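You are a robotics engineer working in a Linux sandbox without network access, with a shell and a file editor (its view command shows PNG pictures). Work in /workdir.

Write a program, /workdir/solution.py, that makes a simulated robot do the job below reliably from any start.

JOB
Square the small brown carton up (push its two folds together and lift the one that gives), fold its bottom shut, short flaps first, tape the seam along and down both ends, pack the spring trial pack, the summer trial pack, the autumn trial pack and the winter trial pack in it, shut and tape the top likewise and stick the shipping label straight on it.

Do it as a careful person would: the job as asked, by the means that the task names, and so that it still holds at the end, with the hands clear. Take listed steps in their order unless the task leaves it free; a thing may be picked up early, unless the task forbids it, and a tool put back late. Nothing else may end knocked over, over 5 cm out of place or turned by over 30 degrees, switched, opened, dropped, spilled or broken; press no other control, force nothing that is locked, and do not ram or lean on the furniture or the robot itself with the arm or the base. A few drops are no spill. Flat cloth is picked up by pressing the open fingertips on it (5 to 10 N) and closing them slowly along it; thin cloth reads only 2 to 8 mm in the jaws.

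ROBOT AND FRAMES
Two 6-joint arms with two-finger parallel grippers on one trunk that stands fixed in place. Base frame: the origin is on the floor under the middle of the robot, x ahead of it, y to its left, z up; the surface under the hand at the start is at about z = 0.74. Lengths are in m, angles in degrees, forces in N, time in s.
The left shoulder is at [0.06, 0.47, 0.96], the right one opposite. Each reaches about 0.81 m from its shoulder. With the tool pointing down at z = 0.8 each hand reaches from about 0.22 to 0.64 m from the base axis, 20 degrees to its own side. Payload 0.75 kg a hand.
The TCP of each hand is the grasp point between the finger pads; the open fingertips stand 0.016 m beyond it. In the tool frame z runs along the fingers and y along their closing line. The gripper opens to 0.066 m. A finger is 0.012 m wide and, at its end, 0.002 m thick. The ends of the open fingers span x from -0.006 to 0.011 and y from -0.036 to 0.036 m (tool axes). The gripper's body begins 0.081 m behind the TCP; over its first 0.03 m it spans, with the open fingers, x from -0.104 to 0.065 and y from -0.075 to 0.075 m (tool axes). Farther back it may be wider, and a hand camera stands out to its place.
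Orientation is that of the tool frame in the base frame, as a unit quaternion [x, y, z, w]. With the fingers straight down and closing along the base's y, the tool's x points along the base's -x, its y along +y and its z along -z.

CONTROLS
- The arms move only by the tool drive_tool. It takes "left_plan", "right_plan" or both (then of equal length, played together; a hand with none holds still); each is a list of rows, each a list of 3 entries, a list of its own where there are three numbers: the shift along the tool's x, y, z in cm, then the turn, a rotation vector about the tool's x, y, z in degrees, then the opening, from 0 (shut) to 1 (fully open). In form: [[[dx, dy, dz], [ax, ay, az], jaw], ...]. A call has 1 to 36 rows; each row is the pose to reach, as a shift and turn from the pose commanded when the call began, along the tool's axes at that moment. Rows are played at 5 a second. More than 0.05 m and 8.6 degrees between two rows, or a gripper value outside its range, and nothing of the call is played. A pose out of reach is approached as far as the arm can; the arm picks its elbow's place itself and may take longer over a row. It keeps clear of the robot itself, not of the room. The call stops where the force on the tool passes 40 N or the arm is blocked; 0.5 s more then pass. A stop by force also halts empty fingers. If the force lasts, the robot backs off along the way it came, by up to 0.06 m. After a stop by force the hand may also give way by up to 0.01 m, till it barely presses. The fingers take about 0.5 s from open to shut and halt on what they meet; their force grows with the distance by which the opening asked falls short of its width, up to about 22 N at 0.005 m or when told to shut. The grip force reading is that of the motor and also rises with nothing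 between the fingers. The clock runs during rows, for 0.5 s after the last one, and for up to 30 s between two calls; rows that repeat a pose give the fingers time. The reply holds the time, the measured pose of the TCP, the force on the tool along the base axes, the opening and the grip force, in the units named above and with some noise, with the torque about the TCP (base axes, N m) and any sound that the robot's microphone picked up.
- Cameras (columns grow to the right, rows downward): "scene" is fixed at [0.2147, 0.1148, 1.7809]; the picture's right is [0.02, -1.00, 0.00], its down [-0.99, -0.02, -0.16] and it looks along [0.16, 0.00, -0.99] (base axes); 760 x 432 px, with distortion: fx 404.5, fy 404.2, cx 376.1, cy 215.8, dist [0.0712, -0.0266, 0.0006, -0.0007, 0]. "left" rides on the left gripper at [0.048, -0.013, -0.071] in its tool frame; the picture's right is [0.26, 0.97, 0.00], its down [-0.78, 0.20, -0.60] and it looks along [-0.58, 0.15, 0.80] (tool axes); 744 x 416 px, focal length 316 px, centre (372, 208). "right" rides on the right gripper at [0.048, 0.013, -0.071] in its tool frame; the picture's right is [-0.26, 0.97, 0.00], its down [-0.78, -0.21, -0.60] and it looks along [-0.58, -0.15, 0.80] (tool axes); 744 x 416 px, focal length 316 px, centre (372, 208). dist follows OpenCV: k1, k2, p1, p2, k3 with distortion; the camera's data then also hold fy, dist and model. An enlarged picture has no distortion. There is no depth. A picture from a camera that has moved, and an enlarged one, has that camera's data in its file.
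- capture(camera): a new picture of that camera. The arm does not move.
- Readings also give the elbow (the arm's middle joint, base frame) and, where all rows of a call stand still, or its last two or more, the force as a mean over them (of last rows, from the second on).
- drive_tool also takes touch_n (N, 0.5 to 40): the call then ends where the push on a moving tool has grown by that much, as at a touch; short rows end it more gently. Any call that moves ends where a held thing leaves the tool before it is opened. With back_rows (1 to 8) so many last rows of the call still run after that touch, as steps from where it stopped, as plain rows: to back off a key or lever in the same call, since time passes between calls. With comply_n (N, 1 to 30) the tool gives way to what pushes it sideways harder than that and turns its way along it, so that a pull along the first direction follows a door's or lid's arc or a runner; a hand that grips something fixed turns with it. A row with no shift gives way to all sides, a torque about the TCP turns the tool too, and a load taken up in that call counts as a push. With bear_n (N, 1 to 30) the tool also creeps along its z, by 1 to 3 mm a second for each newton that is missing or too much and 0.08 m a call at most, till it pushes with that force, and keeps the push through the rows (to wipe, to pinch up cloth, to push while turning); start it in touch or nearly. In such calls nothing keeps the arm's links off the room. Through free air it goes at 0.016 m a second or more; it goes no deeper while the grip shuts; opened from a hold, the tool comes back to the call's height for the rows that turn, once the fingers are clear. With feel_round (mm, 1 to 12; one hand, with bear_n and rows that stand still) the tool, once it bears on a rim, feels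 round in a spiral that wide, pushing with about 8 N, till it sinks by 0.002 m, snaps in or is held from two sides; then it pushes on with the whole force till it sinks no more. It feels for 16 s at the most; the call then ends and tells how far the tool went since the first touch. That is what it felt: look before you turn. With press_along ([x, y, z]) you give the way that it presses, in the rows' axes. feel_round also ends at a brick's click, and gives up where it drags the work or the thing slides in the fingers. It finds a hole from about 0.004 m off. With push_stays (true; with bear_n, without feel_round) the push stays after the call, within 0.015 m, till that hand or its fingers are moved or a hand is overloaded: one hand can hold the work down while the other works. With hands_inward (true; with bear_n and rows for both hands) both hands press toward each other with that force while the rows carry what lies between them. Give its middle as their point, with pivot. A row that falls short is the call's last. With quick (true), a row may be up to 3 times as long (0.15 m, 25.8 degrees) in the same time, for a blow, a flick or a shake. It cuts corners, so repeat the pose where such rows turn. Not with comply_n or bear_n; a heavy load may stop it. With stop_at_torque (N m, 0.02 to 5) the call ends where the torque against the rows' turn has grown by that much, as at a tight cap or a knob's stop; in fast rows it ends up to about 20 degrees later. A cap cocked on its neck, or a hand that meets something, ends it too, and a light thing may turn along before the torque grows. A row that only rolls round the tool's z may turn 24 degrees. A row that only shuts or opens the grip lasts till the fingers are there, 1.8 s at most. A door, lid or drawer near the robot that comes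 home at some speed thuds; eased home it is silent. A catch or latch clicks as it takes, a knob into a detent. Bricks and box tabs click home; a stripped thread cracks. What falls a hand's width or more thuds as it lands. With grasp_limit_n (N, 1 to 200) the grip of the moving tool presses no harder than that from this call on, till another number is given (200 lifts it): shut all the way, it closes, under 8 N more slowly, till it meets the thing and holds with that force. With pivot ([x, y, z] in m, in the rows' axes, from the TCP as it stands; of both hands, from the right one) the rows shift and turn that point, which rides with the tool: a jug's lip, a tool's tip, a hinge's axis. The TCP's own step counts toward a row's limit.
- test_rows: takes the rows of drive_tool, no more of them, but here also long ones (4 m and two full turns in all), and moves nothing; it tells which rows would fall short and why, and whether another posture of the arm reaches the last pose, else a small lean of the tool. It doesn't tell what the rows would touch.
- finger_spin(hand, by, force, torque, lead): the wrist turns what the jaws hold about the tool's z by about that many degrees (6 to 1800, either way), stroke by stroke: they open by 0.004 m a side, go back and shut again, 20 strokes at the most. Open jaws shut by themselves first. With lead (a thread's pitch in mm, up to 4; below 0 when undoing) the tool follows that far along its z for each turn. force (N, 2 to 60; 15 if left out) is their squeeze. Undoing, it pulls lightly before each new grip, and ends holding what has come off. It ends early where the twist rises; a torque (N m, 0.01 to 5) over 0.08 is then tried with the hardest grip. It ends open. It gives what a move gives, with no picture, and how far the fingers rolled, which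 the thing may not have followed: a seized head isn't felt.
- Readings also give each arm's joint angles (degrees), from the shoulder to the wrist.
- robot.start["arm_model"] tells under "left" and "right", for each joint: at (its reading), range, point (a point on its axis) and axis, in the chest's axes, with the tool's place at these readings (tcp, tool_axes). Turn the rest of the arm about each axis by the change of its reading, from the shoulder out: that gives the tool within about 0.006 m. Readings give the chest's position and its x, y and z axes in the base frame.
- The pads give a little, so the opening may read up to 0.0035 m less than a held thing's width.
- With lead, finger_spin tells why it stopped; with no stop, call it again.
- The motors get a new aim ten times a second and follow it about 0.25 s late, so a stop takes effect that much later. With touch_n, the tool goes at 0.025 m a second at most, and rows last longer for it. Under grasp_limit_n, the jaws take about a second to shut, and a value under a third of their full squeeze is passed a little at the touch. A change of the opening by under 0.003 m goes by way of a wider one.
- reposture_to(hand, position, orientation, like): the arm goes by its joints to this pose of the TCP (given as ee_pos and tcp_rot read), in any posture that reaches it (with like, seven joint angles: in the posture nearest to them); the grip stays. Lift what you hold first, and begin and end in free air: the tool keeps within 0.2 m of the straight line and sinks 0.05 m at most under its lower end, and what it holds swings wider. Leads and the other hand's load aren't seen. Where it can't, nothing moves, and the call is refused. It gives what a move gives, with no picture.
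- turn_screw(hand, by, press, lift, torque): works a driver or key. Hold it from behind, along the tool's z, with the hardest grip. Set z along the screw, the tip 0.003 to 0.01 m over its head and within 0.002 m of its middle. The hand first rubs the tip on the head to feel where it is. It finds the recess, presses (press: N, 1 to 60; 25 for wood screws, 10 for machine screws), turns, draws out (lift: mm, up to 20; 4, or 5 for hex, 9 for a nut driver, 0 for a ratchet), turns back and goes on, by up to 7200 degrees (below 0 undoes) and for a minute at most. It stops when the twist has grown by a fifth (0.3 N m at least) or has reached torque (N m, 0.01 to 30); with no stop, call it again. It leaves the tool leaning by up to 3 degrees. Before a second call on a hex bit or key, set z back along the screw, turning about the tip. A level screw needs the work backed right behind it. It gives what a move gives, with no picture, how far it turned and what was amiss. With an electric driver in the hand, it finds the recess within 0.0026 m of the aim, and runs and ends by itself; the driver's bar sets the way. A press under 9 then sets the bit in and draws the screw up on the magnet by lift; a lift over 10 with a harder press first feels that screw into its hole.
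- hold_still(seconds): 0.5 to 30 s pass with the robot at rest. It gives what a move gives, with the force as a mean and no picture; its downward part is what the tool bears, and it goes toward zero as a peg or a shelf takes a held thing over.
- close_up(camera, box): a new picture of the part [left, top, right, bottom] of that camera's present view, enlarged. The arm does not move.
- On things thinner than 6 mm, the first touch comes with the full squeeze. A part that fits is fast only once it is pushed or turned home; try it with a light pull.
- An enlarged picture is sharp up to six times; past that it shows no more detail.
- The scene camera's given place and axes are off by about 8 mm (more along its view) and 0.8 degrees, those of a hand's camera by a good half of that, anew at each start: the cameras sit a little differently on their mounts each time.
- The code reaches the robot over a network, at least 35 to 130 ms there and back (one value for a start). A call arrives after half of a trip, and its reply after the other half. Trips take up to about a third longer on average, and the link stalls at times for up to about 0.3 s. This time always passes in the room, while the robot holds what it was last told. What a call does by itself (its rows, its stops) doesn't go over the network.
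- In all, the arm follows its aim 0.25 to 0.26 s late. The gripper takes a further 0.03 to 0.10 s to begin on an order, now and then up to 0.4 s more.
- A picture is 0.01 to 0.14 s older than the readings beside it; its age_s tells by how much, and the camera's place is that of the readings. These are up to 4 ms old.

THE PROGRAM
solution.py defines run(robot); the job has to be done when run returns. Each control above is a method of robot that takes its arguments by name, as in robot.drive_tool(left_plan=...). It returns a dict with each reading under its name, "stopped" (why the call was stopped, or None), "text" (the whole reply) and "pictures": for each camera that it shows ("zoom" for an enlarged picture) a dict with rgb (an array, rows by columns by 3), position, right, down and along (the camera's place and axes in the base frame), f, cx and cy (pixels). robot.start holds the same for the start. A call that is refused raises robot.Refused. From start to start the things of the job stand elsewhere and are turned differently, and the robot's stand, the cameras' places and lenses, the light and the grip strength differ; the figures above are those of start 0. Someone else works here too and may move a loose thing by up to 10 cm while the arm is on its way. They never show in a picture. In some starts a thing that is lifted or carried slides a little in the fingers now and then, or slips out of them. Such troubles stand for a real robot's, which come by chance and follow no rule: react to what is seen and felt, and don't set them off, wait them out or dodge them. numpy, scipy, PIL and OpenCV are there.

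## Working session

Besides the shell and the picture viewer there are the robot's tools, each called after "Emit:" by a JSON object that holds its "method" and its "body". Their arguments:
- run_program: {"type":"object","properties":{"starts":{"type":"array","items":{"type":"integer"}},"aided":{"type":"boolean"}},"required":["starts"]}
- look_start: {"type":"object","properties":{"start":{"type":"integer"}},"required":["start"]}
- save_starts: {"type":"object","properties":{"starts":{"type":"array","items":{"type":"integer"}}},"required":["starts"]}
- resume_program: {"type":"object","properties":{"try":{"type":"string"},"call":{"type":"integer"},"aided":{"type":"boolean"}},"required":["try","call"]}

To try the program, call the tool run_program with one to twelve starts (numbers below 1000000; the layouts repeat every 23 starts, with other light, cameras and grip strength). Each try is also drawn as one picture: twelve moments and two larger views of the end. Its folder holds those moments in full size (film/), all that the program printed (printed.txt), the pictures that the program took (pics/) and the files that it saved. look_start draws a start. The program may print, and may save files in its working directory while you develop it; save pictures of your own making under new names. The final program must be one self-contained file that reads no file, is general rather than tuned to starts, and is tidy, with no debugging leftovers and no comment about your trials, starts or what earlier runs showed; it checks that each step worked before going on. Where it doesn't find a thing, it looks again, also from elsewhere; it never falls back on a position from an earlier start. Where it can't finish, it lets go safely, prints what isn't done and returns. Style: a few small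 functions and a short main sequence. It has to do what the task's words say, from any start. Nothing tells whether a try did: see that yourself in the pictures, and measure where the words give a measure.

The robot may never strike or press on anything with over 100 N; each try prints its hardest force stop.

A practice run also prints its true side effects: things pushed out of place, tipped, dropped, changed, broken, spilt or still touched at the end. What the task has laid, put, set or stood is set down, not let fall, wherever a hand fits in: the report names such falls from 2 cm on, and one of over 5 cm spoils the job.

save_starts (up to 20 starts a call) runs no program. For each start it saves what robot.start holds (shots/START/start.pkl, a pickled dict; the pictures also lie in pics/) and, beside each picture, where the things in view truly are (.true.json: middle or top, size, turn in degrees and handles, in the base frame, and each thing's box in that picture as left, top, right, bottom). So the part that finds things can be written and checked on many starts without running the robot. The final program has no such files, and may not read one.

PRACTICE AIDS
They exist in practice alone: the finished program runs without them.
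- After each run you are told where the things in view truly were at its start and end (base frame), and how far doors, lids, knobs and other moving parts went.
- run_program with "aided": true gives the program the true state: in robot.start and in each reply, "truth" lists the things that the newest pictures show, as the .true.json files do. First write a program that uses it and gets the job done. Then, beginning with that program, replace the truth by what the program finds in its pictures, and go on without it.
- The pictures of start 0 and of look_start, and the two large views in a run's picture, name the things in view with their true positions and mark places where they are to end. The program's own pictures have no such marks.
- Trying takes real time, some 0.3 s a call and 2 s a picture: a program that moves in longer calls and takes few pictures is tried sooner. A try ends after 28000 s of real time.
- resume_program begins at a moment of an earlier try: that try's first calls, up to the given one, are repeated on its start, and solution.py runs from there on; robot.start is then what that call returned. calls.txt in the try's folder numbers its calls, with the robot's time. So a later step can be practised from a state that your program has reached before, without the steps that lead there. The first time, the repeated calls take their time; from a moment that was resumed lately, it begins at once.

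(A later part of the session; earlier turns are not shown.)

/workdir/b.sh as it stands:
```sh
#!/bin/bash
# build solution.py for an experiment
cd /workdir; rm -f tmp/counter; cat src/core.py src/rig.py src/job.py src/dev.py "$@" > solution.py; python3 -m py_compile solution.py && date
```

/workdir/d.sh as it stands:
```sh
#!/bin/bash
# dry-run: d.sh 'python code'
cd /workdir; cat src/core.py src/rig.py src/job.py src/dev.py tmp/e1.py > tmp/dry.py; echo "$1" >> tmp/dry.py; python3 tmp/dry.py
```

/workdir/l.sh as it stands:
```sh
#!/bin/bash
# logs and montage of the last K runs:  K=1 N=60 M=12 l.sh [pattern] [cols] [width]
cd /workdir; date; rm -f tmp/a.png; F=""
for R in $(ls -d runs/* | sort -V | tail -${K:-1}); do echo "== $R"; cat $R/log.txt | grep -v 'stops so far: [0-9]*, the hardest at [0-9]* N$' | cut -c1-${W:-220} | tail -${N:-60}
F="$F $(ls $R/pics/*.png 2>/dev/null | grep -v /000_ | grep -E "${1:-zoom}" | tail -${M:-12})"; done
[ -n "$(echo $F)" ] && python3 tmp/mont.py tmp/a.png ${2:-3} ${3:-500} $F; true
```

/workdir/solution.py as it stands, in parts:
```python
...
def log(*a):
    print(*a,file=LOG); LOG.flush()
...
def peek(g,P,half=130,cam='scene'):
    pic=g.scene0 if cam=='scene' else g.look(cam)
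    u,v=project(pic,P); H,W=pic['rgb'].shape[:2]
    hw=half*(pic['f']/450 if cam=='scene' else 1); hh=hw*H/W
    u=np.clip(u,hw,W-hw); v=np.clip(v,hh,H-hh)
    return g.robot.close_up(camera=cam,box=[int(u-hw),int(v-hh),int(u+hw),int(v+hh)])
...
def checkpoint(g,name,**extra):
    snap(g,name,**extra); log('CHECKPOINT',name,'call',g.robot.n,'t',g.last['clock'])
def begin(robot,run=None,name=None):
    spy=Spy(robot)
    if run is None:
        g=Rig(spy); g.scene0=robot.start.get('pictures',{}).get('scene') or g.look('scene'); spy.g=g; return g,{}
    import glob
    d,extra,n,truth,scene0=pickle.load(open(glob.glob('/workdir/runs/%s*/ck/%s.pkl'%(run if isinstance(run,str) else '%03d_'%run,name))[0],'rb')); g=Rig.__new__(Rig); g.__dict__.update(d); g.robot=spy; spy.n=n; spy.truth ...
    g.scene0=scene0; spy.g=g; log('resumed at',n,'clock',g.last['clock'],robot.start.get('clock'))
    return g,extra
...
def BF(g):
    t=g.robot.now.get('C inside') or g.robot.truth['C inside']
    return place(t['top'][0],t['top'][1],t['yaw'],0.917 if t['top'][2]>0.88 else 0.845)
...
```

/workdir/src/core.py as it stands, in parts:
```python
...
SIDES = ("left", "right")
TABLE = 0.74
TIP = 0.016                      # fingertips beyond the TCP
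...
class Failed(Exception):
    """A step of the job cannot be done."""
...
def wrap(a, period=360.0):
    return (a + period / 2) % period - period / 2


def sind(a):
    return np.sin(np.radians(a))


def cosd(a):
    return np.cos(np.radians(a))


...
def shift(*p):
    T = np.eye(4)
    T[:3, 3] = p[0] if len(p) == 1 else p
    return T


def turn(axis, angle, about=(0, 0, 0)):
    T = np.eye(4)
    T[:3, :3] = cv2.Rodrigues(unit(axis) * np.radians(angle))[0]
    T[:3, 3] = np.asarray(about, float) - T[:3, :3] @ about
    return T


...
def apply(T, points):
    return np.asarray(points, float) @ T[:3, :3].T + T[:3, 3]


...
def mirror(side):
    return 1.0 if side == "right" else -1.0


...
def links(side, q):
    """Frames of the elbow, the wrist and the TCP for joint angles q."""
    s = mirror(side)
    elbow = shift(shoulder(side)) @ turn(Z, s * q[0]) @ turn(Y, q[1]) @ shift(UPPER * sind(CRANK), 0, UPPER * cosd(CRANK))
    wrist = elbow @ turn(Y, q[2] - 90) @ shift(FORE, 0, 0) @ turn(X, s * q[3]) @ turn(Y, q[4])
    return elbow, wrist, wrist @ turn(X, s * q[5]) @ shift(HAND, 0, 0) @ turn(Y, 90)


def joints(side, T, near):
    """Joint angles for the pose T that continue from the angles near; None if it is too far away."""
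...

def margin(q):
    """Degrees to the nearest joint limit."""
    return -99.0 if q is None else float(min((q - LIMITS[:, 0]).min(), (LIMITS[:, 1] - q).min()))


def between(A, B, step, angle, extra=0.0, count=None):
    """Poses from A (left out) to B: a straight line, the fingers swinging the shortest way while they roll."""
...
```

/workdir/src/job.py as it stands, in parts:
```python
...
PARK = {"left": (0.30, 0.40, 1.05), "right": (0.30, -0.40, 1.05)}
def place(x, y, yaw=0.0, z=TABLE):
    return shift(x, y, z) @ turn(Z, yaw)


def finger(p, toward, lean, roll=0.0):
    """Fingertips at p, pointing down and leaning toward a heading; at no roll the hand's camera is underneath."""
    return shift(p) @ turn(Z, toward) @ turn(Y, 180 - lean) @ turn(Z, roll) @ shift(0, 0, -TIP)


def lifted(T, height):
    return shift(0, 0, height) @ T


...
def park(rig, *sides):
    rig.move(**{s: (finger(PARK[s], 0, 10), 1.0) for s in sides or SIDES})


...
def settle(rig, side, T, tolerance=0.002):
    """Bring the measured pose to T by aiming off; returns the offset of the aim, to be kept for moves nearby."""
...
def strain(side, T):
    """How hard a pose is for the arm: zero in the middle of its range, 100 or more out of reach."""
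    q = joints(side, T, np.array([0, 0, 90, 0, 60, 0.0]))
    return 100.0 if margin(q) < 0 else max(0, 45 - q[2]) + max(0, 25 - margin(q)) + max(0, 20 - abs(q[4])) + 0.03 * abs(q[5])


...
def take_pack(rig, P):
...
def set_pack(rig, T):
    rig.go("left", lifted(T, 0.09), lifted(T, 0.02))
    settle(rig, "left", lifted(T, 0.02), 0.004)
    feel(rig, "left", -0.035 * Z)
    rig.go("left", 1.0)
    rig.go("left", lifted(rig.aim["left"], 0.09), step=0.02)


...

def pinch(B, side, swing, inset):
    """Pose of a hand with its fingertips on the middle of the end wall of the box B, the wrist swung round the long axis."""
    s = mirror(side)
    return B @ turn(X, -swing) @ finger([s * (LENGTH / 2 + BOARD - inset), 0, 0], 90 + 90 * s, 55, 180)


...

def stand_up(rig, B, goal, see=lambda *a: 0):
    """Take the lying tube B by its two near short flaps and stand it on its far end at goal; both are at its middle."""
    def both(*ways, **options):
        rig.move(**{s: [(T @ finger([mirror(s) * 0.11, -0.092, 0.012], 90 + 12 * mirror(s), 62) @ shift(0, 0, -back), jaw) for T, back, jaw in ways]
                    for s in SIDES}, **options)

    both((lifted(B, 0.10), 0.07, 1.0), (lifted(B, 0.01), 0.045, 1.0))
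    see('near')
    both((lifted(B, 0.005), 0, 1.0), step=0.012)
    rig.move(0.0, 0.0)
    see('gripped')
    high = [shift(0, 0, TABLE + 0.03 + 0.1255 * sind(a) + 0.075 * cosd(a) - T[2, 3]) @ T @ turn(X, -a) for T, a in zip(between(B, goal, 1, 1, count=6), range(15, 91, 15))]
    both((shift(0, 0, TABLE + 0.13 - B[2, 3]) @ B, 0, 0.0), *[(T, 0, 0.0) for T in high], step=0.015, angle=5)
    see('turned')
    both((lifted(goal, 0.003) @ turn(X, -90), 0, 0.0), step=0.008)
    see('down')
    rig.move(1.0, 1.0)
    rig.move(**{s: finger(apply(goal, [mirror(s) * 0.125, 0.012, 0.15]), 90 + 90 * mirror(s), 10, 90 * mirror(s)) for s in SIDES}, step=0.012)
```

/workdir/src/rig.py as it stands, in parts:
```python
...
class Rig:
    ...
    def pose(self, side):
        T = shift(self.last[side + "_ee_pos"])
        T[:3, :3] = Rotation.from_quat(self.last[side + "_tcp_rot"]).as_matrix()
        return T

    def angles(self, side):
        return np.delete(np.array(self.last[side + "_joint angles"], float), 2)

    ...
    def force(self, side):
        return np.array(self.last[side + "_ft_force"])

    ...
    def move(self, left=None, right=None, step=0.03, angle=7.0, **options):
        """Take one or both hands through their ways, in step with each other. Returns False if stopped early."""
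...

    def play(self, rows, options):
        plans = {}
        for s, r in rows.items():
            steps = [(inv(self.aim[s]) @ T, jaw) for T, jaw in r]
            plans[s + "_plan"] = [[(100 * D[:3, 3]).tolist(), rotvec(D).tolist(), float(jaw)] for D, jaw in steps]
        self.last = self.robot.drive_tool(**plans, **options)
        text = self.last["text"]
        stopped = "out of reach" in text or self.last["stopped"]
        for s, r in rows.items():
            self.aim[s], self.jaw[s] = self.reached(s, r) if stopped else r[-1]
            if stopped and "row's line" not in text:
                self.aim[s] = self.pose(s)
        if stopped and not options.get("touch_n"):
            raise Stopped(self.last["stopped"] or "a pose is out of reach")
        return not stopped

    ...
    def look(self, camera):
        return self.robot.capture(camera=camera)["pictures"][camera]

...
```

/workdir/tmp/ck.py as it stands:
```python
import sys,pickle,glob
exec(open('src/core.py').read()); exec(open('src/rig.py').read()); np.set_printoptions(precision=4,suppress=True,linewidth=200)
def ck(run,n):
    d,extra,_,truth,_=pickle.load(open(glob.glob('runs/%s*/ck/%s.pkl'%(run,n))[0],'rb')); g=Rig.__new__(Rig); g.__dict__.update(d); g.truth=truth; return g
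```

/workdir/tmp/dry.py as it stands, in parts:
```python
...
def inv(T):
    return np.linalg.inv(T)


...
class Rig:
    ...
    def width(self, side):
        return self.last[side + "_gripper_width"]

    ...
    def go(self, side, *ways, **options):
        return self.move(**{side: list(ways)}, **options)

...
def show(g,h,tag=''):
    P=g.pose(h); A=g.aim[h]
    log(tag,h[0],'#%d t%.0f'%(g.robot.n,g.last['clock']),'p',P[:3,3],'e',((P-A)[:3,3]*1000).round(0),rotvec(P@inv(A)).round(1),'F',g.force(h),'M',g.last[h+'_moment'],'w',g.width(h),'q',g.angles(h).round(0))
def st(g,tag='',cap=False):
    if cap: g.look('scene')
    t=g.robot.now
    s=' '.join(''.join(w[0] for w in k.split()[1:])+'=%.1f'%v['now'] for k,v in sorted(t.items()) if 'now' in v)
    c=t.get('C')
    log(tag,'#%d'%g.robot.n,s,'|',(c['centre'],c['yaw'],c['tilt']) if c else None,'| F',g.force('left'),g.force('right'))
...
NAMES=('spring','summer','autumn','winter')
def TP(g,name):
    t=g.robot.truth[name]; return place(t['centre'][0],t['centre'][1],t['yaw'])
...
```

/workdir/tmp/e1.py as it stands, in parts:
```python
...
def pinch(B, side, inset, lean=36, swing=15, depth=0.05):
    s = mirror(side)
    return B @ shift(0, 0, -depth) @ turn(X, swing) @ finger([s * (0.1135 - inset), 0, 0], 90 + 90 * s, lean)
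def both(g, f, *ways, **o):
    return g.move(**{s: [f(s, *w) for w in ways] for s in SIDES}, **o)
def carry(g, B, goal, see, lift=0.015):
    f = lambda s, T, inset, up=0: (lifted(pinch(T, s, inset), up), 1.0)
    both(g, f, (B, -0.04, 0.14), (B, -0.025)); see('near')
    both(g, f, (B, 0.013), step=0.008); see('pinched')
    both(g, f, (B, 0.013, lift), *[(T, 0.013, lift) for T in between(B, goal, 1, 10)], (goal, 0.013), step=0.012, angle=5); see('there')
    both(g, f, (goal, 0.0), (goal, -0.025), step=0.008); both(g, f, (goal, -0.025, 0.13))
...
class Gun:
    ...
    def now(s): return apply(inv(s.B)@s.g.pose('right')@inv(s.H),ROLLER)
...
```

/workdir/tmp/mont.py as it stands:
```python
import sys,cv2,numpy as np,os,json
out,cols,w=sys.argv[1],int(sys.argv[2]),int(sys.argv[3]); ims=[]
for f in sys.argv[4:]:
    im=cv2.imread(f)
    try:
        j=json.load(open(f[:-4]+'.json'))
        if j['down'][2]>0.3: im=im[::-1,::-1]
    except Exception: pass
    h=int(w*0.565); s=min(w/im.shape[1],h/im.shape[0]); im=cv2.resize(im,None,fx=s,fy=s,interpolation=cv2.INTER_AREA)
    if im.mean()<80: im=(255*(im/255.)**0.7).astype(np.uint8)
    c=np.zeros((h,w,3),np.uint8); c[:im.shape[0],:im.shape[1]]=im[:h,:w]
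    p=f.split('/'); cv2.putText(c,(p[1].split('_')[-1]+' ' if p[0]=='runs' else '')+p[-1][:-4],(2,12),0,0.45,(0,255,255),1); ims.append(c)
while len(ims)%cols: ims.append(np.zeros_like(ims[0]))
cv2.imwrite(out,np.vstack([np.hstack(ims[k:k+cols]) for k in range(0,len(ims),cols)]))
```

```bash
cd /workdir; python3 - <<'E'
s=open('src/core.py').read()
s=s.replace('''def margin(q):''','''def posture(side, T, flipped=False):
    """Joint angles for the pose T with the wrist bent the usual way, or the other way."""
    q = joints(side, T, np.zeros(6))
    if q is not None and (q[4] < 0) != flipped:
        q[3:] = wrap(q[3] + 180), -q[4], wrap(q[5] + 180)
    return q


def margin(q):''')
open('src/core.py','w').write(s)
s=open('src/rig.py').read()
s=s.replace('''    def play(self, rows, options):''','''    def fly(self, left=None, right=None, jaw=None, flipped=False, rate=8.0):
        """Go through free air to these poses, turning all joints evenly."""
        paths = {}
        for s, T in zip(SIDES, (left, right)):
            if T is not None:
                p, q = joints(s, self.aim[s], self.angles(s)), posture(s, T, flipped)
                if margin(q) < 0:
                    raise Failed("a pose is out of reach")
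                paths[s] = (self.angles(s) if p is None else p, q, T)
        count = int(1 + max(np.abs(q - p).max() / rate for p, q, _ in paths.values()))
        self.move(**{s: [(T, self.jaw[s] if jaw is None else jaw)
                         for T in [links(s, p + (q - p) * k / count)[2] for k in range(1, count)] + [T]]
                     for s, (p, q, T) in paths.items()}, step=0.045, angle=8.3)

    def play(self, rows, options):''')
open('src/rig.py','w').write(s)
s=open('src/job.py').read()
s=s.replace("    rig.move(**{s: (finger(PARK[s], 0, 10), 1.0) for s in sides or SIDES})","    rig.fly(**{s: finger(PARK[s], 0, 10) for s in sides or SIDES}, jaw=1.0)")
a=s.index('def pinch(B, side, swing'); b=s.index('def stand_up')
s=s[:a]+s[b:]
s=s.replace('''    both((lifted(B, 0.10), 0.07, 1.0), (lifted(B, 0.01), 0.045, 1.0))
''','''    rig.fly(**{s: lifted(B, 0.10) @ finger([mirror(s) * 0.125, -0.092, 0.012], 90 + 12 * mirror(s), 62) @ shift(0, 0, -0.07) for s in SIDES}, jaw=1.0)
    both((lifted(B, 0.01), 0.045, 1.0))
''')
s=s.replace('''    rig.move(**{s: finger(apply(goal, [mirror(s) * 0.125, 0.012, 0.15]), 90 + 90 * mirror(s), 10, 90 * mirror(s)) for s in SIDES}, step=0.012)''','''    both((lifted(goal, 0.07) @ turn(X, -90), 0.03, 1.0), step=0.015)''')
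open('src/job.py','w').write(s)
E
sed -n 570,582p runs/028*/solution.py
cat > tmp/flip.py <<'E'
def lay_down(g,B,goal,see):
    """goal: frame of the lying box's middle"""
    M=B@shift(0,-0.045,-0.06)
    def f(s,T,t,inset=0.02): return T@turn(X,-t/2)@finger([mirror(s)*(0.1135-inset),0,0],90+90*mirror(s),62),0.0
    g.fly(**{s:f(s,lifted(M,0.1),0,-0.045)[0] for s in SIDES},jaw=0.0)
    both(g,f,(lifted(M,0.01),0,-0.025))
    both(g,f,(lifted(M,0.01),0),step=0.008); see('pinched')
    N=goal@shift(0,0,0.045)
    ways=[]
    for t,T in zip(range(10,91,10),between(M,N,1,1,count=9)):
        T=T@shift(0,0.06*sind(2*t),0); T[2,3]=TABLE+0.018+0.167*cosd(max(0,47-t)); ways.append((T,t))
    both(g,f,*ways,step=0.025,angle=6); see('turned')
    both(g,f,(N,90),(N,90),step=0.008); see('down')
    both(g,f,(N,90,0),(N,90,-0.025),step=0.008); see('released')
    both(g,f,(lifted(N,0.08),60,-0.04))
def lying(g):
    c=g.robot.now['C']; n=g.robot.now['C inside']; return place(*c['centre'][:2],c['yaw'],TABLE+0.0785)
E
cat tmp/tape.py tmp/flip.py > tmp/e1.py; cat >> tmp/e1.py <<'E'
def run(robot):
    g,x=begin(robot,'043','done'); g.look('scene')
    def see(tag):
        peek(g,[0.38,-0.03,0.85],130); t=g.robot.now['C']
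        log(tag,'#',g.robot.n,t['centre'],t['yaw'],t['tilt'],[(g.pose(s)@shift(0,0,TIP))[:3,3] for s in SIDES],g.force('left'),g.force('right'))
    try:
        carry(g,BF(g),place(0.35,-0.02,-90,0.917),lambda t:0); see('carried'); checkpoint(g,'carried')
        lay_down(g,BF(g),place(0.42,-0.02,-90,TABLE+0.0785),see); see('lying'); checkpoint(g,'lying')
        stand_up(g,lying(g),place(0.36,-0.02,-90,TABLE+0.0505+0.007),see); park(g); see('upright'); checkpoint(g,'upright')
    except Failed as e: log('FAILED',e); see('failed')
E
./d.sh "
g=dry(); s=lambda t:print(t)
carry(g,place(0.371,-0.12,-41,0.917),place(0.35,-0.02,-90,0.917),s)
lay_down(g,place(0.35,-0.02,-90,0.917),place(0.42,-0.02,-90,TABLE+0.0785),s)
stand_up(g,place(0.42,-0.02,-90,TABLE+0.0785),place(0.36,-0.02,-90,TABLE+0.0575),s); park(g)"
```

```text
        A=[a for a in (0,22,45,68,90,112,130) if a<=top]
        g.move(**{s:[F(s,a,R(a)) for a in A] for s in SIDES},step=0.008); see('at %d'%top)
        g.move(**{s:[F(s,a,R(a)) for a in A[::-1][1:]]+[F(s,0,0.058,0.02)] for s in SIDES},step=0.012); see('rest')
    g.move(**{s:lifted(g.aim[s],0.1) for s in SIDES})
def run(robot):
    g,_=begin(robot,'024_start11','square')
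    g.look('scene'); C=CF(g); th=wall(g)
    B=C@shift(0.085*cosd(th),0,0.076); goal=place(0.34,0,-90,TABLE+0.1255)
    def see(tag):
        peek(g,[0.36,-0.02,0.88],130); st(g,tag)
    stand_up(g,B,goal,see); park(g); see('tumbled'); checkpoint(g,'up')
    shorts(g,BF(g),see); park(g); see('parked'); checkpoint(g,'shorts')
  dry t6  l m40 f5 e82 [ 80.  30.  91. -47.  47.  63.] r m28 f7 e59 [  16.   37.   77.   38.   78. -140.]
near
  dry t7  l m35 f2 e82 [ 77.  35.  82. -44.  48.  57.] r m33 f1 e79 [  20.   34.   84.   40.   74. -139.]
pinched
  dry t12  l m36 f20 e81 [ 47.  15. 117.  50.  19. -92.] r m37 f6 e83 [  42.   11.  123.   58.   20. -104.]
there
  dry t13  l m55 f2 e99 [  43.   11.  123.   58.   20. -103.] r m50 f2 e99 [  37.    7.  128.   63.   23. -113.]
  dry t15  l m57 f11 e99 [ 43.  -2. 111.  27.  39. -69.] r m51 f11 e99 [ 37.  -7. 116.  31.  41. -76.]
  dry t17  l m46 f7 e99 [  30.    0.  132.   86.   50. -123.] r m42 f6 e99 [  22.   -3.  136.   82.   56. -125.]
  dry t18  l m28 f6 e99 [  33.   17.  133.  104.   50. -147.] r m26 f6 e99 [  26.   15.  138.   99.   53. -149.]
  dry t20  l m28 f1 e99 [  40.   20.  127.  109.   45. -145.] r m26 f1 e99 [  34.   17.  133.  105.   49. -147.]
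pinched
  dry t23  l m33 f9 e86 [ 25.  37.  87.  76.  75. -73.] r m35 f9 e91 [ 21.  35.  91.  74.  78. -76.]
turned
  dry t25  l m26 f1 e87 [ 25.  44.  87.  78.  74. -80.] r m28 f1 e91 [ 21.  42.  92.  76.  76. -83.]
down
  dry t27  l m26 f1 e88 [ 20.  42.  92.  76.  77. -84.] r m28 f1 e92 [ 16.  40.  96.  73.  80. -87.]
released
  dry t28  l m33 f5 e95 [ 20.  27.  98.  72.  73. -88.] r m35 f5 e98 [ 14.  25. 101.  70.  77. -90.]
  dry t35  l m44 f8 e98 [ 86.   4. 125. -76.  61. 122.] r m45 f8 e99 [ 86.  -2. 133. -77.  60. 124.]
  dry t36  l m33 f5 e99 [ 83.  23. 124. -89.  56. 142.] r m28 f6 e99 [ 82.  18. 133. -93.  56. 147.]
near
  dry t37  l m30 f2 e99 [ 77.  29. 120. -96.  53. 145.] r m24 f2 e99 [  75.   25.  129. -101.   53.  151.]
  dry t38  l m30 f0 e99 [ 77.  29. 120. -96.  53. 145.] r m24 f0 e99 [  75.   25.  129. -101.   53.  151.]
gripped
  dry t44  l m18 f9 e47 [ 39.  39.  47.  27. 108.  42.] r m21 f10 e59 [ 36.  32.  59.  26. 105.  36.]
turned
  dry t47  l m20 f2 e49 [39. 41. 61. 26. 93. 34.] r m23 f1 e60 [36. 36. 71. 25. 90. 29.]
down
  dry t48  l m29 f0 e61 [39. 41. 61. 26. 93. 34.] r m34 f0 e71 [36. 36. 71. 25. 90. 29.]
  dry t50  l m16 f4 e43 [ 38.  42.  43.  27. 110.  41.] r m20 f3 e56 [ 35.  35.  56.  26. 106.  35.]
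  dry t52  l m19 f7 e50 [ 19. -27. 116.  -3.  82.  19.] r m22 f6 e62 [ 19. -27. 116.  -3.  82.  19.]
```

```bash
cd /workdir; ./b.sh tmp/e1.py
```

```text
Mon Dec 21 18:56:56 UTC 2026
```

Emit:
{"method": "resume_program", "body": {"try": "043_start11", "call": 188, "aided": true}}

```text
start 11: the program ran to its end; ended at 374 s after 33 calls; force stops 0; side effects: none; picture: runs/048_start11/film.png
truly, at the start (base frame, m): small brown carton middle [0.387, -0.12, 0.742], turned -88.0 degrees; spring trial pack middle [0.31, 0.357, 0.76], turned -109.0 degrees; small brown carton inside top [0.343, -0.122, 0.818], turned -88.0 degrees; summer trial pack middle [0.29, 0.193, 0.76], turned 73.0 degrees; autumn trial pack middle [0.442, 0.344, 0.76], turned 149.0 degrees; winter trial pack middle [0.438, 0.142, 0.76], turned 128.0 degrees; shipping label middle [0.575, 0.172, 0.815], turned -97.0 degrees; small brown carton left wall middle [0.386, -0.085, 0.748], turned to 2.0 degrees (shut 90.0, open 0.0); small brown carton left bottom flap middle [0.301, -0.088, 0.748], turned to 0.0 degrees (shut 90.0, open 0.0); small brown carton front bottom flap middle [0.298, -0.123, 0.742], turned to 0.0 degrees (shut 90.0, open 0.0); small brown carton left top flap middle [0.471, -0.083, 0.748], turned to 0.0 degrees (shut 90.0, open 0.0); small brown carton front top flap middle [0.476, -0.118, 0.742], turned to 0.0 degrees (shut 90.0, open 0.0); small brown carton back wall middle [0.392, -0.27, 0.751], turned to 178.0 degrees (shut 90.0, open 0.0); small brown carton back bottom flap middle [0.303, -0.273, 0.751], turned to 0.0 degrees (shut 90.0, open 0.0); small brown carton back top flap middle [0.48, -0.267, 0.751], turned to 0.0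 degrees (shut 90.0, open 0.0); label feeder middle [0.601, 0.168, 0.777], turned -97.0 degrees
truly, at the end (base frame, m): small brown carton middle [0.454, -0.039, 0.794], turned -96.0 degrees; spring trial pack middle [0.31, 0.357, 0.76], turned -109.0 degrees; small brown carton inside top [0.378, -0.031, 0.748], turned -96.0 degrees; summer trial pack middle [0.571, 0.409, 0.76], turned 91.0 degrees; autumn trial pack middle [0.442, 0.344, 0.76], turned 149.0 degrees; winter trial pack middle [0.495, 0.121, 0.76], turned 103.0 degrees; shipping label middle [0.575, 0.172, 0.815], turned -97.0 degrees; small brown carton right top flap middle [0.365, -0.144, 0.878], turned to -1.1 degrees (shut 90.0, open 0.0); red tape gun middle [0.419, -0.493, 0.769], turned 18.0 degrees; small brown carton left top flap middle [0.388, 0.08, 0.878], turned to -1.7 degrees (shut 90.0, open 0.0); small brown carton right wall middle [0.365, -0.143, 0.793], turned to 89.0 degrees (shut 90.0, open 0.0); small brown carton back top flap middle [0.301, -0.025, 0.881], turned to 1.3 degrees (shut 90.0, open 0.0); small brown carton left wall middle [0.389, 0.079, 0.793], turned to 89.0 degrees (shut 90.0, open 0.0); small brown carton front top flap middle [0.454, -0.039, 0.882], turned to -1.0 degrees (shut 90.0, open 0.0); small brown carton right bottom flap middle [0.369, -0.105, 0.746], turned to 89.7 degrees (shut 90.0, open 0.0)
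truly, parts that move: small brown carton left wall turns from 90 (shut) to 0 (open) degrees: 2 at the start, 2 to 89.2 on the way, 89 at the end; small brown carton left bottom flap turns from 90 (shut) to 0 (open) degrees: 0 at the start, 0 to 89.9 on the way, 89.7 at the end; small brown carton front bottom flap turns from 90 (shut) to 0 (open) degrees: 0 at the start, 0 to 89.6 on the way, 89.6 at the end; small brown carton left top flap turns from 90 (shut) to 0 (open) degrees: 0 at the start, -15.4 to 1.5 on the way, -1.7 at the end; small brown carton front top flap turns from 90 (shut) to 0 (open) degrees: 0 at the start, -5.8 to 2.1 on the way, -1 at the end; small brown carton back wall turns from 90 (shut) to 0 (open) degrees: 178 at the start, 90.8 to 178 on the way, 91 at the end; small brown carton back bottom flap turns from 90 (shut) to 0 (open) degrees: 0 at the start, 0 to 90.3 on the way, 90.1 at the end; small brown carton back top flap turns from 90 (shut) to 0 (open) degrees: 0 at the start, 0 to 1.3 on the way, 1.3 at the end
```

```bash
cd /workdir; W=330 ./l.sh zoom 4 400
```

```text
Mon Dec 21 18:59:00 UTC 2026
== runs/048_start11
resumed at 188 clock 316.3 316.3
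carried # 195 [0.301, -0.024, 0.866] -87.0 90 [array([0.3503, 0.1186, 0.986 ]), array([ 0.3499, -0.1594,  0.9829])] [-0.4 -0.7 -3.1] [ 0.7 -0.2 -1.5]
CHECKPOINT carried call 195 t 332.4
pinched # 199 [0.314, -0.025, 0.866] -87.0 90 [array([0.343 , 0.0875, 0.8643]), array([ 0.35  , -0.1409,  0.8615])] [-14.3  29.1  11.3] [ -8.9 -28.4  13.3]
turned # 201 [0.434, -0.023, 0.95] -93.0 166 [array([0.4435, 0.0935, 0.9257]), array([ 0.4352, -0.1357,  0.9132])] [-0.7 11.   0.5] [ 0.4 -9.8 -0.6]
down # 203 [0.444, -0.032, 0.915] -95.0 169 [array([0.4474, 0.0923, 0.8765]), array([ 0.4358, -0.1381,  0.8597])] [-2.  12.3  9.7] [ -0.8 -11.1   5.6]
released # 205 [0.435, -0.034, 0.914] -95.0 169 [array([0.4234, 0.1131, 0.8551]), array([ 0.4169, -0.1584,  0.8475])] [ 5.7 -2.1 -3.5] [ 3.9  1.9 -2.9]
lying # 207 [0.435, -0.034, 0.914] -95.0 169 [array([0.4197, 0.1288, 0.9376]), array([ 0.4172, -0.1724,  0.9303])] [ 5.  -1.7 -3.2] [ 5.3  1.5 -1.5]
CHECKPOINT lying call 207 t 347.1
near # 210 [0.435, -0.034, 0.914] -95.0 169 [array([0.3185, 0.097 , 0.8631]), array([ 0.2929, -0.1466,  0.859 ])] [-1.9  2.9  1.4] [-0.9 -2.4  1.8]
gripped # 213 [0.44, -0.048, 0.915] -92.0 170 [array([0.3675, 0.0926, 0.8365]), array([ 0.3405, -0.1478,  0.8325])] [-0.5  6.7  3. ] [-0.6 -6.6  6.6]
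turned # 215 [0.453, -0.04, 0.892] -95.0 89 [array([0.3645, 0.0873, 0.9862]), array([ 0.3854, -0.1461,  0.9792])] [-11.3  10.3  -2.7] [-1.6 -8.4 -0.8]
down # 217 [0.454, -0.042, 0.801] -96.0 89 [array([0.3666, 0.0856, 0.8959]), array([ 0.3876, -0.1473,  0.8886])] [-3.7  4.6  1.2] [ 4.6 -4.2  1.3]
upright # 221 [0.454, -0.039, 0.794] -96.0 90 [array([0.3017, 0.3978, 1.0468]), array([ 0.2997, -0.3982,  1.0466])] [ 2.1 -0.8  1.9] [2.7 0.9 1.4]
CHECKPOINT upright call 221 t 373.4
```

View /workdir/tmp/a.png

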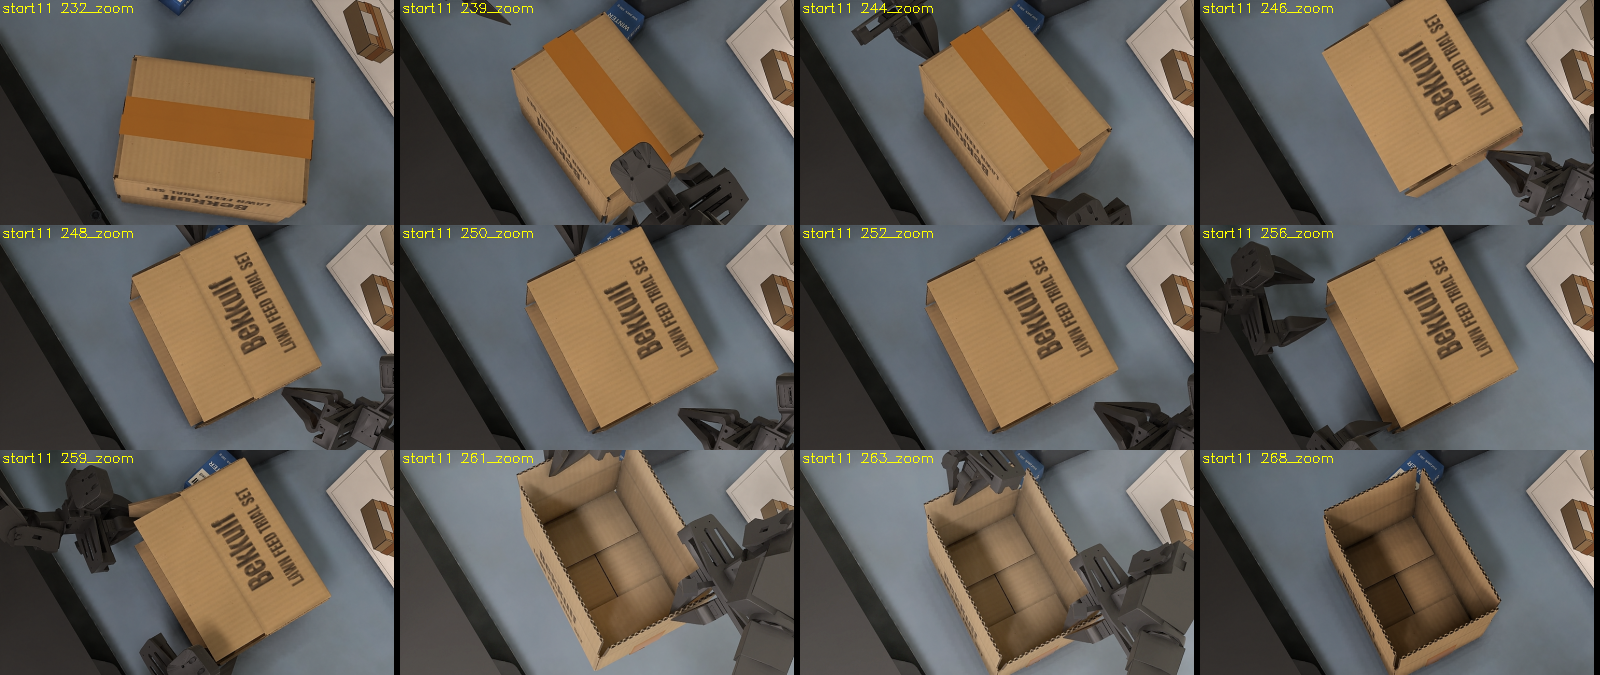

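```bash
cd /workdir; python3 - <<'E'
s=open('src/job.py').read()
s=s.replace("def stand_up(rig, B, goal, see=lambda *a: 0):","def stand_up(rig, B, goal, see=lambda *a: 0):\n    foot = goal[2, 3] - TABLE")
s=s.replace("TABLE + 0.03 + 0.1255 * sind(a)","TABLE + 0.03 + foot * sind(a)").replace("TABLE + 0.13 - B[2, 3]","TABLE + 0.115 - B[2, 3]")
open('src/job.py','w').write(s)
s=open('tmp/flip.py').read()
s=s.replace("inset=0.02)","inset=0.016)")
open('tmp/flip.py','w').write(s)
E
cat > tmp/pack.py <<'E'
def spread(g,B,see):
    def long(s,a,up=0): m=mirror(s); return B@finger([m*0.012,m*(0.070+0.052*sind(a)),0.052*cosd(a)+up],90+90*m,25,-90),0.0
    g.fly(**{s:long(s,-35,0.09)[0] for s in SIDES},jaw=0.0); both(g,long,(-35,0.012)); see('in')
    both(g,long,(0,),(25,),(45,),(65,),(75,),step=0.008); see('long')
    both(g,long,(40,),(10,0.02),(0,0.08),step=0.015)
def top_grip(P,way): return P@turn(Z,way)@shift(0.022,0,0.040)@turn(Y,180)
def pack(g,see):
    for k,n in enumerate(NAMES):
        g.look('scene'); P=TP(g,n+' trial pack'); B=BF(g); end=1-2*(k%2)
        def S(u,up): return B@turn(Z,90+90*end)@shift(0.022-u,0,-0.097+0.04*(k//2)+0.040+up)@turn(Y,180)
        want=posture('left',S(0.06,0))
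        T=min((top_grip(P,w) for w in (90,-90)),key=lambda T:strain('left',T)+0.05*abs(posture('left',T)[5]-want[5]) if posture('left',T) is not None else 999)
        log(n,strain('left',T),posture('left',T),want)
        g.fly(lifted(T,0.14),jaw=1.0); g.go('left',lifted(T,0.04)); settle(g,'left',lifted(T,0.04)); g.look('left')
        g.go('left',lifted(g.aim['left'],-0.04),step=0.012); g.go('left',0.0); log('width',g.width('left'))
        if g.width('left')<0.04: raise Failed('missed')
        rim=0.19-0.04*(k//2)
        g.go('left',lifted(T,0.20)); g.fly(S(0.035,rim+0.01)); settle(g,'left',S(0.035,rim),0.003); g.look('left'); show(g,'left')
        off=g.aim['left']@inv(S(0.035,rim))
        g.go('left',off@S(0.035,0.055),step=0.02); show(g,'left')
        g.go('left',off@S(0.06,0.05),off@S(0.06,0.0),None,step=0.01); show(g,'left'); see('set '+n)
        g.go('left',1.0); g.go('left',off@S(0.058,0.03),off@S(0.04,0.06),off@S(0.04,rim),step=0.02); 
        if k==3: park(g,'left')
        g.look('scene'); log([(m,apply(inv(BF(g)),t['centre']).round(3),t['tilt']) for m,t in g.robot.now.items() if 'pack' in m and t['centre'][1]<0.16])
E
cat tmp/tape.py tmp/flip.py tmp/pack.py > tmp/e1.py; cat >> tmp/e1.py <<'E'
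def run(robot):
    g,x=begin(robot,'043','done'); g.look('scene')
    def see(tag): peek(g,[0.36,0.02,0.85],130); st(g,tag)
    no=lambda t:0
    try:
        P=TP(g,'winter trial pack'); grip=take_pack(g,P); set_pack(g,place(0.40,0.25,90)@grip); park(g,'left')
        carry(g,BF(g),place(0.34,0.0,-90,0.917),no); see('carried'); checkpoint(g,'carried')
        lay_down(g,BF(g),place(0.42,0.0,-90,TABLE+0.0785),no); see('lying'); checkpoint(g,'lying')
        stand_up(g,lying(g),place(0.33,0.045,-90,TABLE+0.0505+0.007),no); park(g); see('upright'); checkpoint(g,'upright')
        spread(g,BF(g),see); park(g); see('spread'); checkpoint(g,'spread')
        pack(g,see); see('packed'); checkpoint(g,'packed')
    except Failed as e: log('FAILED',e); see('failed')
E
./d.sh "
g=dry(); s=lambda t:print(t)
stand_up(g,place(0.42,0.0,-90,TABLE+0.0785),place(0.33,0.045,-90,TABLE+0.0575),s); park(g)
B=place(0.34,0.04,-90,0.845)
spread(g,B,s)
for h in SIDES: print(h,g.aim[h][:3,3],'block dir',-g.aim[h][:3,0])
for end in (1,-1):
  for u,up in((0.06,0),(0.035,0.2)):
    T=B@turn(Z,90+90*end)@shift(0.022-u,0,-0.057+up)@turn(Y,180); print(T[:3,3],T[:3,0],posture('left',T))
"
```

```text
  dry t3  l m45 f8 e99 [ 86.   1. 129. -77.  61. 123.] r m45 f8 e99 [ 86.   1. 129. -77.  61. 123.]
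  dry t4  l m31 f6 e99 [ 82.  20. 129. -91.  56. 144.] r m31 f6 e99 [ 82.  20. 129. -91.  56. 144.]
near
  dry t6  l m27 f2 e99 [ 76.  27. 125. -99.  53. 148.] r m27 f2 e99 [ 76.  27. 125. -99.  53. 148.]
  dry t6  l m27 f0 e99 [ 76.  27. 125. -99.  53. 148.] r m27 f0 e99 [ 76.  27. 125. -99.  53. 148.]
gripped
  dry t12  l m29 f9 e82 [36. 27. 82. 25. 89. 28.] r m29 f9 e61 [44. 39. 61. 27. 94. 39.]
turned
  dry t14  l m38 f1 e83 [36. 28. 84. 25. 85. 27.] r m30 f1 e62 [44. 40. 64. 27. 90. 37.]
down
  dry t14  l m41 f0 e84 [36. 28. 84. 25. 85. 27.] r m30 f0 e64 [44. 40. 64. 27. 90. 37.]
  dry t16  l m25 f2 e71 [ 34.  25.  71.  25. 101.  32.] r m20 f3 e47 [ 42.  39.  47.  28. 106.  44.]
  dry t18  l m27 f6 e76 [ 19. -27. 116.  -3.  82.  19.] r m23 f8 e55 [ 19. -27. 116.  -3.  82.  19.]
  dry t23  l m44 f1 e99 [ 36.  -8. 104.   7.  70.  33.] r m44 f4 e86 [ 35.   3.  86.   6.  76. -56.]
  dry t27  l m57 f1 e93 [54. 11. 93. 17. 57. 47.] r m36 f4 e56 [  52.   34.   56.   16.   70. -131.]
  dry t28  l m54 f4 e96 [ 54.  16. 102.  21.  44.  41.] r m34 f5 e61 [  52.   36.   67.   18.   58. -135.]
in
  dry t32  l m55 f1 e99 [ 64.  13. 115.  21.  31.  48.] r m18 f2 e46 [  45.   52.   46.   19.   65. -140.]
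long
  dry t34  l m57 f2 e97 [57.  8. 97. 16. 55. 50.] r m19 f2 e47 [  49.   40.   47.   17.   75. -132.]
left [0.27   0.0588 0.9915] block dir [1. 0. 0.]
right [0.41   0.0212 0.9915] block dir [-1.  0.  0.]
[0.34  0.002 0.788] [-0. -1. -0.] [ 59.1083  50.4244  62.5795   0.      66.9961 149.1083]
[0.34  0.027 0.988] [-0. -1. -0.] [ 57.7049  36.0593  50.0208   0.      93.92   147.7049]
[0.34  0.078 0.788] [-0.  1. -0.] [ 54.4623  38.6535  85.6573   0.      55.6891 -35.5377]
[0.34  0.053 0.988] [-0.  1. -0.] [ 56.1201  30.168   60.112    0.      89.72   -33.8799]
```

```bash
cd /workdir; sed -i 's/90+90\*m,25,-90),0.0/90+90*m,25,90),0.0/' tmp/pack.py tmp/e1.py; ./b.sh tmp/e1.py
```

```text
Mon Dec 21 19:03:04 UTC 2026
```

Emit:
{"method": "resume_program", "body": {"try": "043_start11", "call": 188, "aided": true}}

```text
start 11: the program ran to its end; ended at 329 s after 10 calls; force stops 0; side effects: winter trial pack was let fall 4 cm into its place; picture: runs/049_start11/film.png
truly, at the start (base frame, m): small brown carton middle [0.387, -0.12, 0.742], turned -88.0 degrees; spring trial pack middle [0.31, 0.357, 0.76], turned -109.0 degrees; small brown carton inside top [0.343, -0.122, 0.818], turned -88.0 degrees; summer trial pack middle [0.29, 0.193, 0.76], turned 73.0 degrees; autumn trial pack middle [0.442, 0.344, 0.76], turned 149.0 degrees; winter trial pack middle [0.438, 0.142, 0.76], turned 128.0 degrees; shipping label middle [0.575, 0.172, 0.815], turned -97.0 degrees; small brown carton left wall middle [0.386, -0.085, 0.748], turned to 2.0 degrees (shut 90.0, open 0.0); small brown carton left bottom flap middle [0.301, -0.088, 0.748], turned to 0.0 degrees (shut 90.0, open 0.0); small brown carton front bottom flap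 middle [0.298, -0.123, 0.742], turned to 0.0 degrees (shut 90.0, open 0.0); small brown carton left top flap middle [0.471, -0.083, 0.748], turned to 0.0 degrees (shut 90.0, open 0.0); small brown carton front top flap middle [0.476, -0.118, 0.742], turned to 0.0 degrees (shut 90.0, open 0.0); small brown carton back wall middle [0.392, -0.27, 0.751], turned to 178.0 degrees (shut 90.0, open 0.0); small brown carton back bottom flap middle [0.303, -0.273, 0.751], turned to 0.0 degrees (shut 90.0, open 0.0); small brown carton back top flap middle [0.48, -0.267, 0.751], turned to 0.0 degrees (shut 90.0, open 0.0); label feeder middle [0.601, 0.168, 0.777], turned -97.0 degrees
truly, at the end (base frame, m): small brown carton middle [0.319, -0.181, 0.866], turned -40.0 degrees; spring trial pack middle [0.31, 0.357, 0.76], turned -109.0 degrees; small brown carton inside top [0.369, -0.122, 0.911], turned -40.0 degrees; summer trial pack middle [0.571, 0.409, 0.76], turned 91.0 degrees; autumn trial pack middle [0.442, 0.344, 0.76], turned 149.0 degrees; winter trial pack middle [0.487, 0.121, 0.76], turned 111.0 degrees; shipping label middle [0.575, 0.172, 0.815], turned -97.0 degrees; label feeder middle [0.601, 0.168, 0.777], turned -97.0 degrees; small brown carton back wall middle [0.42, -0.065, 0.866], turned to 90.8 degrees (shut 90.0, open 0.0); small brown carton back bottom flap middle [0.395, -0.094, 0.917], turned to 90.3 degrees (shut 90.0, open 0.0); small brown carton left wall middle [0.284, -0.051, 0.866], turned to 89.2 degrees (shut 90.0, open 0.0); small brown carton left bottom flap middle [0.313, -0.076, 0.913], turned to 89.9 degrees (shut 90.0, open 0.0); small brown carton front bottom flap middle [0.344, -0.152, 0.917], turned to 89.6 degrees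 (shut 90.0, open 0.0); small brown carton right bottom flap middle [0.426, -0.17, 0.913], turned to 90.0 degrees (shut 90.0, open 0.0); small brown carton right wall middle [0.455, -0.195, 0.866], turned to 89.2 degrees (shut 90.0, open 0.0); small brown carton right top flap middle [0.455, -0.195, 0.782], turned to -0.0 degrees (shut 90.0, open 0.0)
truly, parts that move: small brown carton left wall turns from 90 (shut) to 0 (open) degrees: 2 at the start, 2 to 89.2 on the way, 89.2 at the end; small brown carton left bottom flap turns from 90 (shut) to 0 (open) degrees: 0 at the start, 0 to 89.9 on the way, 89.9 at the end; small brown carton front bottom flap turns from 90 (shut) to 0 (open) degrees: 0 at the start, 0 to 89.6 on the way, 89.6 at the end; small brown carton left top flap turns from 90 (shut) to 0 (open) degrees: 0 at the start, 0 to 0.3 on the way, 0.3 at the end; small brown carton front top flap turns from 90 (shut) to 0 (open) degrees: 0 at the start, 0 to 2.1 on the way, 2.1 at the end; small brown carton back wall turns from 90 (shut) to 0 (open) degrees: 178 at the start, 90.8 to 178 on the way, 90.8 at the end; small brown carton back bottom flap turns from 90 (shut) to 0 (open) degrees: 0 at the start, 0 to 90.3 on the way, 90.3 at the end; small brown carton back top flap turns from 90 (shut) to 0 (open) degrees: 0 at the start, 0 to 0 on the way, 0 at the end
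```

```bash
cd /workdir; W=260 ./l.sh zoom 4 400
```

```text
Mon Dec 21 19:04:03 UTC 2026
== runs/049_start11
resumed at 188 clock 316.3 316.3
  #197 drive_tool: stopped in row 5 (left hand): the held thing left the tool; the commanded pose is now the  | 
FAILED stopped in row 5 (left hand): the held thing left the tool; the commanded pose is now the measured one
failed #198 bbf=90.3 bw=90.8 fbf=89.6 lbf=89.9 lw=89.2 rbf=90.0 rtf=-0.0 rw=89.2 | ([0.319, -0.181, 0.866], -40.0, 90) | F [ 1.6 -1.1  0.2] [-0.4 -0.5 -1.3]
```

View /workdir/tmp/a.png

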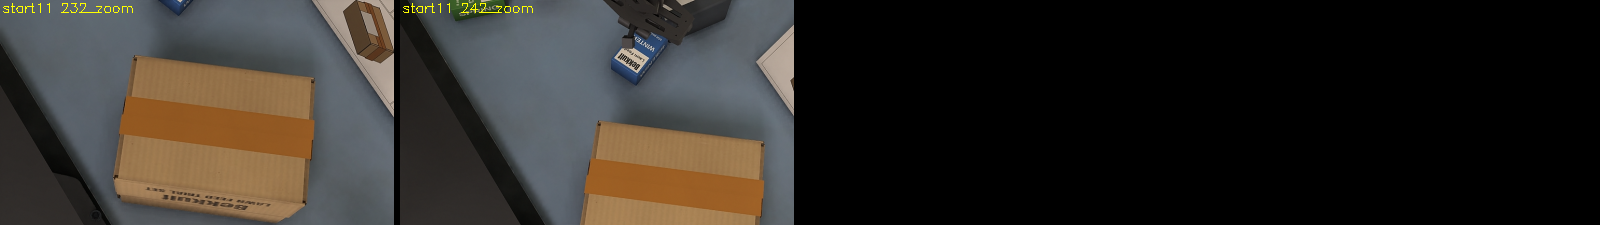

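```bash
cd /workdir; head -20 runs/024_start11/log.txt | cut -c1-250; cat > tmp/k.py <<'E'
exec(open('tmp/ck.py').read())
for n in (194,195,196,197):
    g=ck('049',n); s='left'
    print(n,g.pose(s)[:3,3],g.pose(s)[:3,2],g.force(s),g.width(s),g.last['left_finger_force'])
print(g.last['text'][:600])
print(g.truth['winter trial pack'])
E
python3 tmp/k.py; grep -l "left the tool" runs/*/log.txt
```

```text
VARIANT wedge 17:01:07
summer l #7 t12 p [0.2846 0.199  0.8479] e [-2.  5. -9.] [1.3 0.6 0.3] F [ 0.1  0.9 -4.5] M [-0.09, -0.02, 0.03] w 0.0522 q [ 50.  13. 116.  -0.  52.  34.]
summer to [0.57 0.41] 90.0 [0.571, 0.409, 0.76]
winter l #17 t27 p [0.4386 0.1428 0.769 ] e [ 2. -1.  6.] [-0.1 -0.4 -0. ] F [0.6 0.2 1. ] M [0.03, 0.03, 0.0] w 0.0 q [41. 44. 80.  0. 56. 79.]
MISSED winter
dragged #28 bbf=0.0 btf=0.0 bw=178.0 fbf=0.1 | ([0.393, -0.083, 0.742], -88.0, 0) | F [ 1.1 -0.4 -0.5] [ 1.1  0.5 -2.6]
CHECKPOINT dragged call 28 t 50.4
z 0.004153846153846172 0.003192307692307714
push #32 bbf=0.0 btf=0.0 bw=178.0 fbf=0.1 ftf=0.1 lbf=0.0 ltf=0.0 lw=2.0 | ([0.414, -0.081, 0.742], -91.0, 0) | F [-9.6 26.8 12.6] [ -4.3 -23.2   2.5]
10 5.7 [-8.8 24.3 11.2] [  2.2 -20.6  -2.8] [ 0.414 -0.081]
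20 13.3 [ 1.7 16.7 12.8] [ -0.5 -21.8   0. ] [ 0.419 -0.082]
30 21.3 [7.1 9.2 7.3] [ -1.  -20.2   1.3] [ 0.424 -0.08 ]
45 36.4 [ 6.8 10.3  7.8] [ -2.3 -20.2   7.8] [ 0.424 -0.077]
60 53.9 [8.2 8.9 5.8] [ -2.4 -16.7  16. ] [ 0.424 -0.077]
72 70.3 [5.  9.  3.3] [-0.9 -9.7 14.4] [ 0.423 -0.077]
85 84.3 [6.  7.4 3.6] [ 1.4 -7.3 19.8] [ 0.422 -0.077]
gone 85.1 [ 3.4 -2.7 -2.9] [ 1.9 -6.  19.1] [ 0.419 -0.077]
100 102.2 [ 2.9 -1.9 -2.7] [-1.6 -4.1  7.2] [ 0.416 -0.069]
115 120.6 [ 4.4 -1.6 -3.1] [-3.9 -5.7  1.5] [ 0.413 -0.074]
132 135.0 [ 3.3 -2.  -0.8] [-5.5 -9.7  5.8] [ 0.41  -0.066]
194 [0.4935 0.1191 0.8078] [ 0.1566  0.0578 -0.986 ] [-0.6  0.7  1. ] 0.0659 0.0
195 [0.4978 0.1172 0.7738] [ 0.168   0.0491 -0.9846] [ 0.  -0.5  1.6] 0.0659 0.0
196 [0.4978 0.1178 0.7732] [ 0.1677  0.0511 -0.9845] [-2.9  1.4  5.2] 0.0521 33.1
197 [0.4916 0.1244 0.8443] [ 0.1477  0.0764 -0.9861] [ 1.6 -1.1  0.2] 0.0 25.9
clock: 329.1
left_ee_pos: [0.4916, 0.1244, 0.8443]
left_tcp_rot: [-0.147, 0.986, 0.027, 0.079]
left_ft_force: [1.6, -1.1, 0.2]
left_moment: [-0.01, 0.06, 0.01]
left_gripper_width: 0.0
left_finger_force: 25.9
left_joint angles: [41.9, 44.8, 0.0, 62.5, -9.4, 69.5, 61.8]
left_elbow: [0.248, 0.2995, 1.1304]
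right_ee_pos: [0.2969, -0.3999, 1.0599]
right_tcp_rot: [0.0, 0.997, -0.001, 0.078]
right_ft_force: [-0.4, -0.5, -1.3]
right_moment: [0.03, -0.02, -0.01]
right_gripper_width: 0.0658
right_finger_force: 0.1
right_joint angles: [18.9, -26.8, 0.0, 116.3, -3.0, 82.2, 19.1]
right_elbow: [-0.0182, -0.
{'name': 'winter trial pack', 'centre': [0.487, 0.121, 0.76], 'size': [0.052, 0.09, 0.04], 'yaw': 111.0, 'tilt': 0, 'foot_top_z': [0.74, 0.78]}
runs/042_start11/log.txt
runs/049_start11/log.txt
```

```bash
cd /workdir; python3 - <<'E'
s=open('tmp/e1.py').read()
s=s.replace("        P=TP(g,'winter trial pack'); grip=take_pack(g,P); set_pack(g,place(0.40,0.25,90)@grip); park(g,'left')\n","""        for k in range(3):
            try:
                g.look('scene'); P=TP(g,'winter trial pack'); grip=take_pack(g,P); set_pack(g,place(0.40,0.25,90)@grip); park(g,'left'); break
            except Stopped: g.go('left',(lifted(g.aim['left'],0.05),1.0))
""")
open('tmp/e1.py','w').write(s)
E
./b.sh tmp/e1.py
```

```text
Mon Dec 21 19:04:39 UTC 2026
```

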